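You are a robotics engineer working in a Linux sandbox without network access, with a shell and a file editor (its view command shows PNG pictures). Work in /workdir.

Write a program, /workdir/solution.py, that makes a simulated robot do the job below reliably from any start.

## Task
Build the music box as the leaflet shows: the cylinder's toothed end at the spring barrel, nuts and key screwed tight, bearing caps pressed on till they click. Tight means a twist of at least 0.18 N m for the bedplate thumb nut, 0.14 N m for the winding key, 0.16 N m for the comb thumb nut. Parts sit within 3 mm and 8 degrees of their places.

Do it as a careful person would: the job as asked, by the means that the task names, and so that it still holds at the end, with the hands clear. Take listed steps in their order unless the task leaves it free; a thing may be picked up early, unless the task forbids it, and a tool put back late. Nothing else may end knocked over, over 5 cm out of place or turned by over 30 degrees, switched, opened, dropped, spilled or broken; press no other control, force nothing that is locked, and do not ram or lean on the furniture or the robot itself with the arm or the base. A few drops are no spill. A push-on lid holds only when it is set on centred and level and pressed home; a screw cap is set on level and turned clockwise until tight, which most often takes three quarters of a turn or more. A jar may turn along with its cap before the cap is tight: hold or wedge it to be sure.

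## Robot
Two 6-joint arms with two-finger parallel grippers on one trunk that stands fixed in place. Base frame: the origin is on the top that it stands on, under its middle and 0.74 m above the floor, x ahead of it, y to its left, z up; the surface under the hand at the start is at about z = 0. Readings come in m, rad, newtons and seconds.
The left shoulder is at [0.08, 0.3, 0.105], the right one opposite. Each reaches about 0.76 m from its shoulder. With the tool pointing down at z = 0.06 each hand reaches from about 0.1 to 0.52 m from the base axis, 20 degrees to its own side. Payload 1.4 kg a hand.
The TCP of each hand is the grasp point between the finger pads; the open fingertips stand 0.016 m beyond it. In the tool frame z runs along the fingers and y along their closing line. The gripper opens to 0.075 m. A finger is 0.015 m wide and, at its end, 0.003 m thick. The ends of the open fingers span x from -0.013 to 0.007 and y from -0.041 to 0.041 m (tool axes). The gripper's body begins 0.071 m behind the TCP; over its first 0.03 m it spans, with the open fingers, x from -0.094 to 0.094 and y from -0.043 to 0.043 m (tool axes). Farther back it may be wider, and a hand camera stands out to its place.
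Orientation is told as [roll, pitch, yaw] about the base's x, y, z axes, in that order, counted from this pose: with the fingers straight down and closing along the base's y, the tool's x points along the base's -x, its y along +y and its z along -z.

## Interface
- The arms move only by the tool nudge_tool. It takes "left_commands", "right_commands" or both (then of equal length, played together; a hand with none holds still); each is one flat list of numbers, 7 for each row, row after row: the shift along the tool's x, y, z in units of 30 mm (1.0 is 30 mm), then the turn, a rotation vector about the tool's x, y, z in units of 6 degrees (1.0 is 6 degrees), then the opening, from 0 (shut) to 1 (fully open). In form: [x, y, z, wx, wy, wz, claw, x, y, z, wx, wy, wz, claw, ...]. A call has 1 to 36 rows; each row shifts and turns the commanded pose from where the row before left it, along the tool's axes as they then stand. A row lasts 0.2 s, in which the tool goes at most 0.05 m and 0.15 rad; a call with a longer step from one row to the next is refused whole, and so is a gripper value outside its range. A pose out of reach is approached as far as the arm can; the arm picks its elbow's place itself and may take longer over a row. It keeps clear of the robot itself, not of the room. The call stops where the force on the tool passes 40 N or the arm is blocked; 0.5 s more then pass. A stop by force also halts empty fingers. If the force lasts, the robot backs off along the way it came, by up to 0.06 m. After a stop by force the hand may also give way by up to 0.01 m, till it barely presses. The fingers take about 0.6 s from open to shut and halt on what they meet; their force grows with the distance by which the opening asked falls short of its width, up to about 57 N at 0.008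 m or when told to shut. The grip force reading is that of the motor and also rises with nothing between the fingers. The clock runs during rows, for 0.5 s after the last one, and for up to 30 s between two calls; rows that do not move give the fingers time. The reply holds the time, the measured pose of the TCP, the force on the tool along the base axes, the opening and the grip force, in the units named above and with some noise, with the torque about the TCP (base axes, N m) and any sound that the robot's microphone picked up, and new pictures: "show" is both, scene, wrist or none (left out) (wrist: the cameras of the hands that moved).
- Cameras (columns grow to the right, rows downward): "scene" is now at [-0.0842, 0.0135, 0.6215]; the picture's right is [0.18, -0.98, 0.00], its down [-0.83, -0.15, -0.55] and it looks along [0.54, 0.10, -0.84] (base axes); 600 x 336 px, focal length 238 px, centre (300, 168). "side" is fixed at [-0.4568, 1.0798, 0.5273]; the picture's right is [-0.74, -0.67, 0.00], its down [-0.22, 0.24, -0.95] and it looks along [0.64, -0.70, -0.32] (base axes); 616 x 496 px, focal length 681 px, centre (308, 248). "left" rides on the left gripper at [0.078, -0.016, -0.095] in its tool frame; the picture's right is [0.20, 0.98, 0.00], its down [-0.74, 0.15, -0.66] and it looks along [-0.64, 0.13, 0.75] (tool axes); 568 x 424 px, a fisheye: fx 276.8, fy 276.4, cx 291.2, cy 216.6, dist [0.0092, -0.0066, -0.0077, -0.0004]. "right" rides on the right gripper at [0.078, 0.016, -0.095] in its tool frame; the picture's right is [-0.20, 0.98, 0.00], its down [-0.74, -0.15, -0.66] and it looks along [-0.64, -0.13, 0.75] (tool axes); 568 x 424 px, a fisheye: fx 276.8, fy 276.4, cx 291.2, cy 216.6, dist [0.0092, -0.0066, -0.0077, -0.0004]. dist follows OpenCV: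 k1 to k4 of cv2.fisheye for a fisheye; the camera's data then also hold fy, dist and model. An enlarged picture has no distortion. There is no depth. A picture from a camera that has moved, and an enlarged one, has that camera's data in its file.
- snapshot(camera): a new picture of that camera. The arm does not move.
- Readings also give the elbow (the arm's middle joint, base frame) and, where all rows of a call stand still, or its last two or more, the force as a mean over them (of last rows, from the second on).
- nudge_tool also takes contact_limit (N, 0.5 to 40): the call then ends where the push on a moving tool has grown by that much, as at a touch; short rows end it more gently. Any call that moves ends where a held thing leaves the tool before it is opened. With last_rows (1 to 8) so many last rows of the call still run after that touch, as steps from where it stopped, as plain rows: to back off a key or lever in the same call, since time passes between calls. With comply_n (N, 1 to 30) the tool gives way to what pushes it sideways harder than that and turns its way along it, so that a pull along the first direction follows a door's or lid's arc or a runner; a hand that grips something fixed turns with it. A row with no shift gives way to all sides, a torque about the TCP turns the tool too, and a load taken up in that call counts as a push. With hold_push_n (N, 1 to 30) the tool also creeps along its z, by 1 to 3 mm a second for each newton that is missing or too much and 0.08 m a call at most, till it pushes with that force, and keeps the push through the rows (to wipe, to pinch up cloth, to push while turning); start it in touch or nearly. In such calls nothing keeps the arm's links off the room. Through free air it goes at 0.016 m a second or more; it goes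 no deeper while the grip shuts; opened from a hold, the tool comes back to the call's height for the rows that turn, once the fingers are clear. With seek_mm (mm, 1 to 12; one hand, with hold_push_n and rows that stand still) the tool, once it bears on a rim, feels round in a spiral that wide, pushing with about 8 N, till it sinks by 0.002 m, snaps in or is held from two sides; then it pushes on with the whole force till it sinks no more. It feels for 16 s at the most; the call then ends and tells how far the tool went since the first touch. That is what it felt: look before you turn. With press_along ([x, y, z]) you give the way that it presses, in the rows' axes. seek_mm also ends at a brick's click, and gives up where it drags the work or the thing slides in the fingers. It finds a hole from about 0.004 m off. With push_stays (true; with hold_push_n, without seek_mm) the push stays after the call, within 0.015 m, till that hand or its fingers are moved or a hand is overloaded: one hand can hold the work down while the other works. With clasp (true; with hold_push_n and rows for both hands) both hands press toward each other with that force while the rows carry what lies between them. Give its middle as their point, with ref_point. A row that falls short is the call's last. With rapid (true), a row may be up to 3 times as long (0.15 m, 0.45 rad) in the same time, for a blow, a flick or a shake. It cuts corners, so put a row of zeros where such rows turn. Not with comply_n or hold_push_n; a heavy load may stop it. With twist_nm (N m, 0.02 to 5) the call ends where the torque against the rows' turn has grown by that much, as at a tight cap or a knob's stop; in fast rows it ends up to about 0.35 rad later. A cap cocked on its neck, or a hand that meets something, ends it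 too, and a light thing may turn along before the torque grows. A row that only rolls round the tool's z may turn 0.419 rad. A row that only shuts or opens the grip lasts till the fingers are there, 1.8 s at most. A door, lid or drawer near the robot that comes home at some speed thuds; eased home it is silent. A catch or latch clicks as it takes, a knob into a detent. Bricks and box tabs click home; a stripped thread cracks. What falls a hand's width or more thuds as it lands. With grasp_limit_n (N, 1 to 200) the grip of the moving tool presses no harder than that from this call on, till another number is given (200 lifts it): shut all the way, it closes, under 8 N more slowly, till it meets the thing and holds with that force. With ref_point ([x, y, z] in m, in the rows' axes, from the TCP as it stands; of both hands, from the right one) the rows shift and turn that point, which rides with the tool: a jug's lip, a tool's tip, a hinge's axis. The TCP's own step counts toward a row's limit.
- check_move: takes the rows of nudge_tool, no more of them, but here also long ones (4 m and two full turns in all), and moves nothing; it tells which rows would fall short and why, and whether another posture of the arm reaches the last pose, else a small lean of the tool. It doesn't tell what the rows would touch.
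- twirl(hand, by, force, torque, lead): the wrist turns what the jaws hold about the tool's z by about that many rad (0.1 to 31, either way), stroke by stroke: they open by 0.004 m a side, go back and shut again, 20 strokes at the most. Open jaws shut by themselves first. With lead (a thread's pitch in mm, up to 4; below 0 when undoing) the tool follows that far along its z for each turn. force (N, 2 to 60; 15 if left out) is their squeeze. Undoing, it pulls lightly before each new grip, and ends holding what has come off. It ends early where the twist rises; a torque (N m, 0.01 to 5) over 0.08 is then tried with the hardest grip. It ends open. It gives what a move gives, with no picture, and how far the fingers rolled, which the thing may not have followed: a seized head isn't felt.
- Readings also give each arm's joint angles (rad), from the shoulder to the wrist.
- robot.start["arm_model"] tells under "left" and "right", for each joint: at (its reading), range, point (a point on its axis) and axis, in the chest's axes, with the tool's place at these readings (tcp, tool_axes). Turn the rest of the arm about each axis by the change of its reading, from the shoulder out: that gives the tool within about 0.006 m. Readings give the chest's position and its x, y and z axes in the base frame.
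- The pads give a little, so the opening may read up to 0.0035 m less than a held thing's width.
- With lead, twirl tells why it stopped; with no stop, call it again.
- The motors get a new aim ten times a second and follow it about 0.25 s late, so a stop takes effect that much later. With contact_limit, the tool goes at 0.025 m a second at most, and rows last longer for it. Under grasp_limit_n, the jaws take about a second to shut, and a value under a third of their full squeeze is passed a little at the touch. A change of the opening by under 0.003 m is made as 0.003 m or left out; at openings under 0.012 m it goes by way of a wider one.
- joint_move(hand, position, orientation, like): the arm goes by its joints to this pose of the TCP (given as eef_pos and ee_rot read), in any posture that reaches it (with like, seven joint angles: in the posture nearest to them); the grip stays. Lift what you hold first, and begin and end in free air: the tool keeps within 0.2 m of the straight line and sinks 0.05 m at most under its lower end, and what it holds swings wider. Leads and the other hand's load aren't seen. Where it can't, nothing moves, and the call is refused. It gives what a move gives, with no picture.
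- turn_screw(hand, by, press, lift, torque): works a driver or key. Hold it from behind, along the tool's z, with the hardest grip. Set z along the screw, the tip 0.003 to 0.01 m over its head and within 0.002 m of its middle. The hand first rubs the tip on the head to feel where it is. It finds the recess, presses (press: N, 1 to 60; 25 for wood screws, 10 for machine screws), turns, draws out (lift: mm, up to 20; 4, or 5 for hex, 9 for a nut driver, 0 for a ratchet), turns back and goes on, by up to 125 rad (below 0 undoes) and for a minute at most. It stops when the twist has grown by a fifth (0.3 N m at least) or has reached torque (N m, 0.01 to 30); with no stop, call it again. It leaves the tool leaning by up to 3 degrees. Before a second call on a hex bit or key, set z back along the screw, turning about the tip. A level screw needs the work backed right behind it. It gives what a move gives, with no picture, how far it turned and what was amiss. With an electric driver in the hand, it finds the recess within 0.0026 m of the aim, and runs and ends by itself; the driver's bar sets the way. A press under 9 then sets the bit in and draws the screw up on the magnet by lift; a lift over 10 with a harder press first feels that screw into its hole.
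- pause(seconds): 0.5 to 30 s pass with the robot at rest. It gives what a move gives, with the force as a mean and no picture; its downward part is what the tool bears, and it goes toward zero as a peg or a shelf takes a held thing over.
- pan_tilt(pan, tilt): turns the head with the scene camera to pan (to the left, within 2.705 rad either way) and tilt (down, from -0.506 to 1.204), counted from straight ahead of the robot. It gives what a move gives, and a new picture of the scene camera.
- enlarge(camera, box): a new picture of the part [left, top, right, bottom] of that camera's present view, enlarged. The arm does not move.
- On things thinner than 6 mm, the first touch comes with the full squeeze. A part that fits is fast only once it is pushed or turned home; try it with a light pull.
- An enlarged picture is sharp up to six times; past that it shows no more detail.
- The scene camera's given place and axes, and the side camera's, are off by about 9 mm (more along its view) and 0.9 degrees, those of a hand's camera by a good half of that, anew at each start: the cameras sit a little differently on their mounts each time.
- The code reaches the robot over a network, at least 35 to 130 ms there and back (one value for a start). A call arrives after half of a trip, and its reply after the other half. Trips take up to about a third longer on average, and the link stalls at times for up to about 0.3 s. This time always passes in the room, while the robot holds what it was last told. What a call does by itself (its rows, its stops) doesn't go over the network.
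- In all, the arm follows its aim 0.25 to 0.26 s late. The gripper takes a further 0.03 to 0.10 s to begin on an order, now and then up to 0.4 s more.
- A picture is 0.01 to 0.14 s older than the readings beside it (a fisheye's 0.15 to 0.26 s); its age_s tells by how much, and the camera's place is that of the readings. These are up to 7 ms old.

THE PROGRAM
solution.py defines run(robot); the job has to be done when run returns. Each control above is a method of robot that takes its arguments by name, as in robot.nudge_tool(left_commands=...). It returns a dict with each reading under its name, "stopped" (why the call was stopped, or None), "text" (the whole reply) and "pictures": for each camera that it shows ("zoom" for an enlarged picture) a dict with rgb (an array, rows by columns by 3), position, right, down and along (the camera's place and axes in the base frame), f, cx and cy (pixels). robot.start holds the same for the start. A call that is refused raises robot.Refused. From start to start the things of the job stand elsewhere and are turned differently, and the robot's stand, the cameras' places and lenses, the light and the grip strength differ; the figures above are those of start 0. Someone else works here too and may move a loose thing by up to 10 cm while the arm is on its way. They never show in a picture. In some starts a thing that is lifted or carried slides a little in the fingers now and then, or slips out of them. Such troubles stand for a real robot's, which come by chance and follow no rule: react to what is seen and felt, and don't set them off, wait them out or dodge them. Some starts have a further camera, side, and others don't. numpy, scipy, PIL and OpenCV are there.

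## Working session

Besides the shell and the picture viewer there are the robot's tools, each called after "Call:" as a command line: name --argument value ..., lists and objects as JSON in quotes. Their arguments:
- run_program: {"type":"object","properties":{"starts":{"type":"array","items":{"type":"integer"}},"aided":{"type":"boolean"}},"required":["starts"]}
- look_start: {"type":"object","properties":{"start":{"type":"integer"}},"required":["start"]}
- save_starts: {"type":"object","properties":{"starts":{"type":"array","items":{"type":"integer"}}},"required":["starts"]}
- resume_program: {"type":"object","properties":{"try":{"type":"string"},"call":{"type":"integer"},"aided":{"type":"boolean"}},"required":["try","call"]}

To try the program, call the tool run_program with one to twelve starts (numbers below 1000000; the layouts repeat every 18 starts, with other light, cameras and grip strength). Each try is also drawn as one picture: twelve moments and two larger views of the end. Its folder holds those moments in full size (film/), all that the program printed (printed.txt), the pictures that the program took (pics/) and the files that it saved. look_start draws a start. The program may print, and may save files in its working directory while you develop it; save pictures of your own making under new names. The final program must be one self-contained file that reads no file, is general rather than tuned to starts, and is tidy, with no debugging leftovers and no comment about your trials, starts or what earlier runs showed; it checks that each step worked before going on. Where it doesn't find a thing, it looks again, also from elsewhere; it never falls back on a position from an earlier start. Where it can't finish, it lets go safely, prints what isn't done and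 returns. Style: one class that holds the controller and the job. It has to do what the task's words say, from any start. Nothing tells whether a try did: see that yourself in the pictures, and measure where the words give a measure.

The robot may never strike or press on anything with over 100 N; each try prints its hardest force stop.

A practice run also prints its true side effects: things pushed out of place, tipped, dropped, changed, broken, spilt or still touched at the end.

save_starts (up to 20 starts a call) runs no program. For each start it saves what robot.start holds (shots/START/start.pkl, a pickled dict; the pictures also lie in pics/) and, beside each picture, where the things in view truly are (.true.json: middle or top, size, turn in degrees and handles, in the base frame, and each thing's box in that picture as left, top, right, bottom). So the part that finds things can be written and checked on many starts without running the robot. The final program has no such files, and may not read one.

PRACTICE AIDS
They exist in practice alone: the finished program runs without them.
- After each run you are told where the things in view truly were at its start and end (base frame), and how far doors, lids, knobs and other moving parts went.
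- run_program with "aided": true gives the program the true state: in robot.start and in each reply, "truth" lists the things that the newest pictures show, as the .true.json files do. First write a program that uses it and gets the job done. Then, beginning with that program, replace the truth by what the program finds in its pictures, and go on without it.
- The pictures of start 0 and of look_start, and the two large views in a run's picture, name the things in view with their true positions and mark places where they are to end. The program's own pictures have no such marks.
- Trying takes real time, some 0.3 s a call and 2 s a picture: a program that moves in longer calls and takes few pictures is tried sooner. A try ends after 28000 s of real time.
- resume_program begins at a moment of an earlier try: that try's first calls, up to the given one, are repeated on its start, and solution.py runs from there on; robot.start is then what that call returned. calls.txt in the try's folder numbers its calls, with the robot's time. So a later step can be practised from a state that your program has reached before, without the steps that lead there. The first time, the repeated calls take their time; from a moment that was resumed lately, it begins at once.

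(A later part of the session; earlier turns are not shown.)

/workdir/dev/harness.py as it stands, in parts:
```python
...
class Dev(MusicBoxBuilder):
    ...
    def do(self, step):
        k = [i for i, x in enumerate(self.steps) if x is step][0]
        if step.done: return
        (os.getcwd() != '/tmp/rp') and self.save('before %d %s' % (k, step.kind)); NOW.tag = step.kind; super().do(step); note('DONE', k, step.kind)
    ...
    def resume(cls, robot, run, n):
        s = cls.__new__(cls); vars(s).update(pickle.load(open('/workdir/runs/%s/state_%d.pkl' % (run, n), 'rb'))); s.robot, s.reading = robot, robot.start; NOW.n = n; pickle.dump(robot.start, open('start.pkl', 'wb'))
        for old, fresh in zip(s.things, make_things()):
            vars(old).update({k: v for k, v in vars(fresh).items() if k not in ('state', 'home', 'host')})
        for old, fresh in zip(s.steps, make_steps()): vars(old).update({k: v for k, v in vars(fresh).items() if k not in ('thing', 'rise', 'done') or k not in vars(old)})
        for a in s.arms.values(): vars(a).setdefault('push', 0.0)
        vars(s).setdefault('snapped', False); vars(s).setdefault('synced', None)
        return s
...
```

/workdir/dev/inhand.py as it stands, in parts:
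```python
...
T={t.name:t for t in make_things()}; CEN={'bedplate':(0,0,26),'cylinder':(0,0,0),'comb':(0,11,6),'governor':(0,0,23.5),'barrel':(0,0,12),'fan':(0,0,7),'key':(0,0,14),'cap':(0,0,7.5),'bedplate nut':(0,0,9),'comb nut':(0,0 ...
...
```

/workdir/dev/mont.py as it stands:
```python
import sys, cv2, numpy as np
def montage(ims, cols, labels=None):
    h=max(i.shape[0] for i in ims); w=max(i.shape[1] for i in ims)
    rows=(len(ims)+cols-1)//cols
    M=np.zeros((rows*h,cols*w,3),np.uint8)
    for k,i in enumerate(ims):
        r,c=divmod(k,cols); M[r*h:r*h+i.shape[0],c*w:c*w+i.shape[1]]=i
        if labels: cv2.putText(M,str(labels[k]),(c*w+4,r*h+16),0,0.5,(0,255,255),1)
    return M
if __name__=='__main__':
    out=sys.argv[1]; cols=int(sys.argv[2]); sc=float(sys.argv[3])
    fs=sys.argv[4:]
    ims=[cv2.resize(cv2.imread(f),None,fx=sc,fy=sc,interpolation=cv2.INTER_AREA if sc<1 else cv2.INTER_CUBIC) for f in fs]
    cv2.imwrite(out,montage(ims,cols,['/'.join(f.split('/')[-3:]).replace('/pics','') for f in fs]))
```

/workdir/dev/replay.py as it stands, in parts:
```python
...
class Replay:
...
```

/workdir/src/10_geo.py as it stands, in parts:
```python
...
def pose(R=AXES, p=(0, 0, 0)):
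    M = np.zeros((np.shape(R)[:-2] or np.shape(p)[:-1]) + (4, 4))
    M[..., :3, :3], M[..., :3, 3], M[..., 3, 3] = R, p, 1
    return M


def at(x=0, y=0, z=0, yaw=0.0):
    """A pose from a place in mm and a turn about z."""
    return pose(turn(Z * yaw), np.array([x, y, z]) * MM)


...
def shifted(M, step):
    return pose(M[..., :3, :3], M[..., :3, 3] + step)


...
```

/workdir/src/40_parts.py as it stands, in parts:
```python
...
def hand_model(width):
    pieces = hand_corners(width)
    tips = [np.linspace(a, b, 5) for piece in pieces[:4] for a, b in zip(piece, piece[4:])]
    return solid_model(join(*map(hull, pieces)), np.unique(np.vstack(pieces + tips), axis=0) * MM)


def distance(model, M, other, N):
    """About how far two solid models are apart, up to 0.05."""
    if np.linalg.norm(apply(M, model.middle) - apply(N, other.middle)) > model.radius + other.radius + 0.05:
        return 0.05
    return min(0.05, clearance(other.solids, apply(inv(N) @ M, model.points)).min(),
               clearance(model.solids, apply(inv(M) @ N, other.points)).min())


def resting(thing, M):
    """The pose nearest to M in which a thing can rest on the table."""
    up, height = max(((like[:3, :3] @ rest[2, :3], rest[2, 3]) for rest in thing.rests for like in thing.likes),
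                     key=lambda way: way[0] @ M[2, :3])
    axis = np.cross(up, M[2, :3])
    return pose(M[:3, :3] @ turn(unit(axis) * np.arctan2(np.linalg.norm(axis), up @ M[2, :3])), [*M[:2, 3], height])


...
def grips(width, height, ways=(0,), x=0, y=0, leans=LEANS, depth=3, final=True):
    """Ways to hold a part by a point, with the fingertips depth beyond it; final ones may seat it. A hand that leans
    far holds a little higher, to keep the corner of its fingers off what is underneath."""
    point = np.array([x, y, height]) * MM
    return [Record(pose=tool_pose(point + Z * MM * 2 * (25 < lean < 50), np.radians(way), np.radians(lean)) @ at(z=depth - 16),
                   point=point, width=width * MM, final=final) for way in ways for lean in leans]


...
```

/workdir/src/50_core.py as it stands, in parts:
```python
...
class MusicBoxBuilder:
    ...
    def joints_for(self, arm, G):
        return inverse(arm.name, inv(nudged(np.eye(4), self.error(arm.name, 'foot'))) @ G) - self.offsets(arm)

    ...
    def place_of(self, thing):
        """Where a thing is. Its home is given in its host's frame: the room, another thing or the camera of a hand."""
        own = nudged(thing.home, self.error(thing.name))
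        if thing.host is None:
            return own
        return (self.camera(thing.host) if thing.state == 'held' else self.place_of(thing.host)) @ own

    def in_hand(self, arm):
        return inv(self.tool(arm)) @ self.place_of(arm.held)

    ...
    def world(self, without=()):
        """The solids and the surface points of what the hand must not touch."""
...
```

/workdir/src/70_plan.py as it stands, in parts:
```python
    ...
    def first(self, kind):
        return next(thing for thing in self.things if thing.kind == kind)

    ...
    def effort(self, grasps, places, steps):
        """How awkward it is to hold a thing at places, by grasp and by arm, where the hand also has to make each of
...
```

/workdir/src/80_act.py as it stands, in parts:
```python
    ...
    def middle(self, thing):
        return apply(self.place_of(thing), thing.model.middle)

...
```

```bash
cd /workdir && cat > dev/e8.py <<'E'
exec(open('/workdir/dev/replay.py').read())
s=Dev.resume(Replay('042_start226',437),'042_start226',437); th=s.first('comb'); st=s.steps[6]
M=resting(th,s.place_of(th))@th.likes; G=[g.pose for g in th.grips]; print('leaflet',s.leaflet.pose[:3,3],s.leaflet.share,s.middle(th))
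e0=s.effort(G,M,[]); e=s.effort(G,M,[lambda G: G @ at(z=-35), lambda G: shifted(G, 0.012 * Z)]); W=s.world([th])
for l,h in zip(*np.nonzero(np.isfinite(e0))):
    g=th.grips[h//2]; T=M[l]@g.pose; d=[distance(hand_model(38),T,p.model,p.place) for p in W]
    print('lean %.0f'%np.degrees(np.arccos(-T[2,2])),g.final,'%.1f %.1f'%(e0[l,h],e[l,h]),'room %.4f piece %d'%(min(d),np.argmin(d)),s.joints_for(s.arms['right'],T))
s=Dev.resume(Replay('042_start224',83,95),'042_start224',83); NOW.n=83
rm=s.room; rec=[]
def room(arm,G,world,width=None,floor=0):
    r=rm(arm,G,world,width,floor)
    if arm.held: 
        d=[[distance(m,M,p.model,p.place) for p in world] for m,M in ((hand_model(22),G),(arm.held.model,G@s.in_hand(arm)))]; k=np.unravel_index(np.argmin(d),(2,len(world))); rec.append((r,G[:3,3],k))
    return r
s.room=room
try: s.do(s.steps[0])
except Diverged as e: pass
seg=[]
for r in rec:
    seg.append(r)
    if np.allclose(r[1],rec[-1][1],atol=1e-6): b=min(seg,key=lambda x:x[0]); print('top %.3f'%max(x[1][2] for x in seg),'ends %.3f %.3f'%(seg[0][0],seg[-1][0]),'least %.3f'%b[0],b[1],b[2]); seg=[]
E
python3 dev/e8.py | cut -c1-150; S=400 C=4 python3 dev/show.py 042_start221 222 258 356 408
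```

```text
leaflet [ 0.01  0.17 -0.  ] 0.8088235294117647 [ 0.56 -0.52  0.01]
lean 30 True 5.2 inf room 0.0500 piece 0 [-0.63  1.22  0.53  1.37  0.52 -1.57]
lean 38 True 3.6 inf room 0.0500 piece 0 [-0.66  1.22  0.61  1.31  0.66 -1.54]
lean 38 False 6.5 inf room 0.0500 piece 0 [-0.73  1.27  0.52  1.41  0.66 -1.45]
lean 38 False 3.2 inf room 0.0500 piece 0 [-0.6   1.21  0.64  1.24  0.65 -1.62]
lean 48 False 7.2 inf room 0.0500 piece 0 [-0.52  1.19  0.52  1.26  0.82  1.38]
top 0.103 ends 0.015 0.010 least -0.005 [0.29 0.42 0.1 ] (np.int64(1), np.int64(2))
top 0.085 ends 0.010 0.010 least 0.010 [0.25 0.33 0.09] (np.int64(1), np.int64(2))
top 0.103 ends 0.027 0.010 least -0.005 [0.29 0.42 0.1 ] (np.int64(1), np.int64(2))
top 0.085 ends 0.010 0.010 least 0.010 [0.25 0.33 0.09] (np.int64(1), np.int64(2))
top 0.103 ends 0.027 0.010 least -0.005 [0.29 0.42 0.1 ] (np.int64(1), np.int64(2))
top 0.110 ends 0.027 0.010 least -0.036 [0.06 0.25 0.11] (np.int64(1), np.int64(0))
```

View /workdir/dev/m1.png

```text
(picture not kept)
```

```bash
cd /workdir && awk -F'[][]' '$2<=125' runs/042_start221/trace.txt | grep "see . b[ae][sd][a-z]*#\|fingers\|errors\|MISS\|lower\|sits" | cut -c1-110; grep -h "errors" runs/042*/trace.txt | cut -d' ' -f3- | tr -s ' ' | cut -c1-100
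```

```text
[9]   see s base#0 0.71 n300 s1.6 [ 2.2  1.4 -2.9 -7.5 37.7 -0.1]
[25]   see s base#0 0.85 n417 s1.9 [ 8.6  4.7  4.8  7.8 -2.2  6.4]
[31]   see l fingers 0.91 n236 s1.9 [ -1.7  -5.5   6.2   5.1 -10.6  -5.6]
[31]   see l base#0 0.58 n272 s2.0 [  3.2 -14.5  -4.7 -13.6 -26.3 -66.4]
[31]   see l bedplate#1 0.65 n341 s3.9 [ 1.6  2.8 -1.8 -5.1 84.1  0.7]
[53]   see l fingers 0.94 n126 s0.5 [-0.1 -0.   0.  -0.  -3.5 -0.3]
[53]   see l base#0 0.54 n271 s4.7 [  3.1 -11.9  -0.2 -25.2   9.7   7.7]
[65]   see l fingers 0.90 n126 s0.7 [ 0.  -0.1  0.1 -2.5  0.2 -2.2]
[65]   see l base#0 0.56 n274 s2.8 [  1.8   0.8   3.6  12.7 -10.2  -3.4]
[80]   see l fingers 0.92 n240 s0.8 [-0.   0.   0.   2.5  4.  -0.8]
[80]   see l base#0 0.59 n316 s1.5 [-0.5 -1.8 -0.4 -1.7 -0.8 -5.3]
[81]   see l fingers 0.96 n126 s0.9 [-0.  -0.   0.  -2.2  4.  -3. ]
[81]   MISS left base#0 share 0.46 n 287
[82]   see l fingers 0.95 n126 s0.6 [-0.  -0.   0.1  2.6  2.4 -0.3]
[82]   see l base#0 0.53 n287 s1.9 [ 1.6 -1.6  1.4 -2.5 -7.1 -3.5]
[83] errors [ 16.  38. -18. -29.  21.  34.] [-12.  -0.  10.   8.  12.   2.] [ 4. -1.  6. 18.  5. -3.]
[83] errors [0. 0. 0. 0. 0. 0.] [0. 0. 0. 0. 0. 0.] [0. 0. 0. 0. 0. 0.]
[85]   see l bedplate#1 0.83 n613 s6.7 [  1.6   4.   -8.1 -16.2  37.7   5.8]
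[87]   see l bedplate#1 0.88 n507 s3.6 [-0.1 -0.6 -0.1 -6.1 15.8 -1.2]
[95]   see l bedplate#1 0.81 n358 s1.3 [  0.   -1.1  -1.7 -11.6   2.4  -4.3]
[97]   see l base#0 0.47 n134 s3.1 [ 1.3 -0.3  2.9  5.3 -8.1 -3.9]
[97]   see l bedplate#1 0.79 n206 s0.4 [-0.   0.  -0.  -0.3 -1.4  0.5]
[103]   see l base#0 0.47 n150 s1.3 [ 0.7 -0.5 -0.1  0.3 -0.2  1.4]
[103]   see l bedplate#1 0.81 n232 s0.4 [-0.  -0.   0.1 -0.6 -0.7  0.4]
[108]   see l base#0 0.52 n143 s0.8 [ 0.1 -0.2  0.2  1.9 -0.1  0. ]
[108]   see l bedplate#1 0.81 n229 s0.2 [ 0.  -0.   0.  -0.3 -0.6  0.1]
[111] lower True [  1.2  -0.2  24.5   0.1 -19.5   1.6] -> [ 0.4 -0.5 -1.3  2.1 -3.1 -0.6] [3.9 0.6 7. ]
[115]   see l base#0 0.53 n417 s1.8 [ 0.1 -1.1 -0.2 -1.7  2.8  2.6]
[115]   see l bedplate#1 0.78 n498 s4.3 [ 0.1 -0.1 -4.3  8.2 64.4 -4. ]
[115] sits True [ 0.15  0.05 -4.17] [ 9. 63.]
[119]   MISS left bedplate nut#8 share 0.00 n 81
[ 0. 3. -2. -82. 12. 27.] [-20. 2. 2. 6. 0. 1.] [-2. -3. 6. 7. 6. -3.]
[ 2. 17. 2. 23. -8. 93.] [ 7. 3. 0. -8. -5. 1.] [-1. -0. 7. 2. 7. 7.]
[ 14. 13. 1. 55. 12. -10.] [ 5. 2. -1. 4. -4. 2.] [ 1. 1. -2. -10. -4. 1.]
[ 2. -1. 3. 2. 23. -33.] [ 2. 1. -1. -4. -3. 0.] [-5. -5. -1. -0. 5. 1.]
[-13. -0. -2. -22. 33. 36.] [-3. -1. 1. 1. -1. -2.] [ -6. -10. 5. 0. -1. 3.]
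[ 10. -1. -2. -37. 5. 91.] [-5. 1. -1. -0. -1. 1.] [ 0. 2. 14. -2. 6. -4.]
[ 2. 4. -8. -24. 4. 33.] [-9. 2. 3. -2. 0. 1.] [ -1. -2. 1. 1. -2. -18.]
[ -3. 2. 6. 44. 44. -43.] [ 5. -3. -1. 2. 2. -0.] [-3. -1. -7. 3. 2. -3.]
[ 16. 38. -18. -29. 21. 34.] [-12. -0. 10. 8. 12. 2.] [ 4. -1. 6. 18. 5. -3.]
[0. 0. 0. 0. 0. 0.] [0. 0. 0. 0. 0. 0.] [0. 0. 0. 0. 0. 0.]
[ 2. 1. 2. 22. -6. 7.] [ 4. -0. 1. 0. -1. 0.] [ 0. 1. 1. -2. 2. 1.]
[-1. 15. -1. 11. -9. 41.] [-2. 1. 1. -3. -2. -0.] [-0. -1. -8. 1. 2. 1.]
[ -9. -1. -6. -14. -2. -30.] [ 2. -1. -0. -0. -1. -1.] [ -4. 0. 0. -10. -5. 6.]
[ 5. 2. 1. 6. 27. 53.] [6. 0. 0. 0. 1. 1.] [ -0. -4. -10. -0. 5. 5.]
[ -7. 12. 6. 54. 7. -60.] [11. -3. 1. 2. -3. -2.] [ -3. -1. -12. -0. -6. -8.]
[ -6. 6. 3. -19. 2. -70.] [-8. -5. 1. -4. -6. -2.] [ -0. -5. -6. -11. 2. 7.]
[-12. 1. 3. 21. 33. 18.] [ 8. -2. -0. -1. -4. -2.] [ 2. -4. -6. -6. -3. 9.]
[ -2. 1. 1. -8. -6. -45.] [-5. 0. -1. 0. -0. -1.] [ 3. -4. 6. -3. 2. 1.]
[-0. 4. 10. 25. -2. 44.] [ 6. 1. -0. 5. -6. -0.] [-6. -4. 0. -2. -7. -0.]
[-7. 14. 7. 32. 7. 15.] [ 5. -2. 2. -6. -4. -1.] [ 2. -2. -4. 4. -7. 1.]
```

```bash
cd /workdir && wc -l src/*.py && cat src/00_head.py src/10_geo.py
```

```text
    18 src/00_head.py
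   166 src/10_geo.py
   134 src/20_shapes.py
   148 src/30_vision.py
   122 src/35_models.py
   162 src/40_parts.py
   295 src/50_core.py
   291 src/60_see.py
   120 src/70_plan.py
   354 src/80_act.py
    72 src/90_job.py
  1882 total
"""Builds the music box with two arms.

Every part is found by fitting its outline to the pictures. The same fits feed one Kalman filter that learns how the
arms and cameras differ from their readings. A planner chooses hand, grip and lean for each part, and sets the part
down in between where one grip cannot do. Each step is checked by eye and by feel, and repeated if it did not take.

Lengths are in m, except in the models, which are drawn in mm. A pose is a 4 x 4 matrix.
"""
import functools
import itertools
from types import SimpleNamespace as Record

import cv2
import numpy as np
from scipy.optimize import linear_sum_assignment
from scipy.spatial import ConvexHull
from scipy.spatial.transform import Rotation

# ---------------------------------------------------------------------------------------------------- poses

X, Y, Z = AXES = np.eye(3)
MM = 1e-3
DOWN = np.diag([-1.0, 1.0, -1.0])


def turn(vector):
    return cv2.Rodrigues(np.asarray(vector, float))[0]


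def turn_vector(R):
    return Rotation.from_matrix(R).as_rotvec()


def spin(axis, angle):
    """Turns about one of the three axes, for an angle or an array of them."""
    R, i, j = np.zeros(np.shape(angle) + (3, 3)), (axis + 1) % 3, (axis + 2) % 3
    R[..., axis, axis], R[..., j, i], R[..., i, j] = 1, np.sin(angle), -np.sin(angle)
    R[..., i, i] = R[..., j, j] = np.cos(angle)
    return R


def pose(R=AXES, p=(0, 0, 0)):
    M = np.zeros((np.shape(R)[:-2] or np.shape(p)[:-1]) + (4, 4))
    M[..., :3, :3], M[..., :3, 3], M[..., 3, 3] = R, p, 1
    return M


def at(x=0, y=0, z=0, yaw=0.0):
    """A pose from a place in mm and a turn about z."""
    return pose(turn(Z * yaw), np.array([x, y, z]) * MM)


def inv(M):
    return pose(M[:3, :3].T, -M[:3, :3].T @ M[:3, 3])


def apply(M, points):
    return np.asarray(points, float) @ M[:3, :3].T + M[:3, 3]


def shifted(M, step):
    return pose(M[..., :3, :3], M[..., :3, 3] + step)


def nudged(M, twist):
    """M shifted and turned along its own axes."""
    return M @ pose(turn(twist[3:]), twist[:3])


def gap(A, B):
    """The twist that takes A to B, along the axes of A."""
    D = inv(A) @ B
    return np.r_[D[:3, 3], turn_vector(D[:3, :3])]


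def adjoint(M):
    """Carries a twist from the frame M into the frame that M is given in."""
    R, out = M[:3, :3], np.zeros((6, 6))
    out[:3, :3] = out[3:, 3:] = R
    out[:3, 3:] = np.cross(M[:3, 3], R.T).T
    return out


def unit(v):
    return v / (np.linalg.norm(v, axis=-1, keepdims=True) + 1e-12)


def heading(angle):
    return np.array([np.cos(angle), np.sin(angle), 0.0])


def spread(*sigmas):
    return np.diag(np.square(np.hstack(sigmas)))


# ---------------------------------------------------------------------------------------------------- arms

SIDE = {'left': 1, 'right': -1}
WRIST_TO_TCP = np.array([0.044, 0.0, 0.1663])
HAND_BALLS = np.array([(77, -20, -113, 23), (-78, 0, -87, 39), (-9, 32, -9, 25), (-9, -32, -9, 25), (-65, 37, -59, 31),
                       (-65, -37, -59, 31), (-5, 51, -58, 18), (-5, -51, -58, 18)]) * MM
JOINT_LOW = np.array([-2.5, -1.53, 0.45, -1.53, -1.53, -2.05])
JOINT_HIGH = np.array([2.5, 2.05, 3.05, 1.53, 1.53, 2.05])


def arm_foot(hand):
    return np.array([0.06, 0.3 * SIDE[hand], 0.0])


def forward(hand, q):
    """The tool's pose, a point on each joint's axis, and those axes; for one set of angles or a stack of them."""
    q = np.moveaxis(q, -1, 0)
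    swing = spin(2, q[0])
    foot = arm_foot(hand) + 0 * swing[..., 0]
    shoulder = foot + swing @ [0.02, 0, 0.105]
    elbow = shoulder + swing @ spin(1, q[1]) @ [0, 0, 0.264]
    knuckle = elbow + swing @ spin(1, q[1] + q[2] - np.pi / 2) @ [0.245, 0, 0.06]
    pitched = swing @ spin(1, q[1] + q[2] + q[3] - np.pi)
    wrist = knuckle - 0.074 * pitched[..., 2]
    tilted = pitched @ spin(0, q[4])
    R = tilted @ spin(2, q[5]) @ DOWN
    axes = [swing[..., 2], swing[..., 1], swing[..., 1], swing[..., 1], pitched[..., 0], tilted[..., 2]]
    return pose(R, wrist + R @ WRIST_TO_TCP), np.stack([foot, shoulder, elbow, knuckle, wrist, wrist], -2), np.stack(axes, -2)


def jacobian(hand, q):
    """The tool's twist, along its own axes, for a turn of each joint."""
    G, points, axes = forward(hand, q)
    return np.vstack([(np.cross(axes, G[:3, 3] - points) @ G[:3, :3]).T, (axes @ G[:3, :3]).T])


def inverse(hand, G):
    """The joint angles for one tool pose or a stack of them; nan where it is out of reach."""
    R = G[..., :3, :3]
    wrist = G[..., :3, 3] - R @ WRIST_TO_TCP - arm_foot(hand)
    swing = np.arctan2(wrist[..., 1], wrist[..., 0])
    M, c, s = R @ DOWN, np.cos(swing)[..., None], np.sin(swing)[..., None]
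    out, across = c * M[..., 0, :] + s * M[..., 1, :], c * M[..., 1, :] - s * M[..., 0, :]
    pitch = np.arctan2(out[..., 2], M[..., 2, 2])
    x = np.hypot(wrist[..., 0], wrist[..., 1]) + 0.074 * np.sin(pitch) - 0.02
    z = wrist[..., 2] + 0.074 * np.cos(pitch) - 0.105
    upper, fore = 0.264, np.hypot(0.245, 0.06)
    cosine = (x * x + z * z - upper ** 2 - fore ** 2) / (2 * upper * fore)
    bend = np.arccos(np.where(np.abs(cosine) <= 1, cosine, np.nan))
    lift = np.arctan2(x, z) - np.arctan2(fore * np.sin(bend), upper + fore * np.cos(bend))
    elbow = bend + np.arctan2(0.06, 0.245)
    return np.stack([swing, lift, elbow, pitch + np.pi - lift - elbow, np.arcsin(np.clip(-across[..., 2], -1, 1)),
                     np.arctan2(across[..., 0], across[..., 1])], -1)


def joint_room(q):
    """How far the joints are from their limits; below zero where they are past them."""
    return np.nan_to_num(np.minimum(q - JOINT_LOW, JOINT_HIGH - q), nan=-1.0).min(-1)


def comfort(hand, q):
    """The room to the joints' limits, but less for a stretched arm and for a hand near its own upper arm or foot."""
    G, points, _ = forward(hand, np.nan_to_num(q))
    balls = HAND_BALLS[:, :3] * [1, SIDE[hand], 1] @ np.swapaxes(G[..., :3, :3], -1, -2) + G[..., None, :3, 3]
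    room = np.fmin(joint_room(q), 0.3 * (q[..., 2] - JOINT_LOW[2]))
    foot, shoulder, elbow = (points[..., k, None, :] for k in range(3))
    for start, end, radius in ((shoulder, elbow, 0.041), (foot + 0.063 * Z, foot + 0.104 * Z, 0.048),
                               (foot + [0, -0.07, 0.041], foot + [0, 0.07, 0.041], 0.038)):
        along = np.clip(((balls - start) * (end - start)).sum(-1) / np.square(end - start).sum(-1), 0, 1)
        apart = np.linalg.norm(balls - start - (end - start) * along[..., None], axis=-1) - HAND_BALLS[:, 3] - radius
        room = np.minimum(room, 6 * apart.min(-1))
    return room


def tool_pose(place, yaw, lean=0.0):
    """Fingers down with the camera behind them as seen along yaw; lean tips them toward yaw."""
    return pose(turn(Z * yaw) @ turn(-Y * lean) @ DOWN, place)


def read_pose(reply, hand):
    return pose(Rotation.from_euler('xyz', reply[hand + '_ee_rot']).as_matrix() @ DOWN, reply[hand + '_eef_pos'])


def read_joints(reply, hand):
    """The joint angles that best agree with both the joints' and the tool's readings."""
    a, side, weights = reply[hand + '_joint angles'], SIDE[hand], np.repeat([10.0, 1.0], 3)
    q = np.array([-side * a[0], a[1], a[3], a[4], side * (a[5] - np.pi / 2), side * a[6]])
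    J = jacobian(hand, q) * weights[:, None]
    return q + np.linalg.solve(J.T @ J + np.eye(6), J.T @ (weights * gap(forward(hand, q)[0], read_pose(reply, hand))))
```

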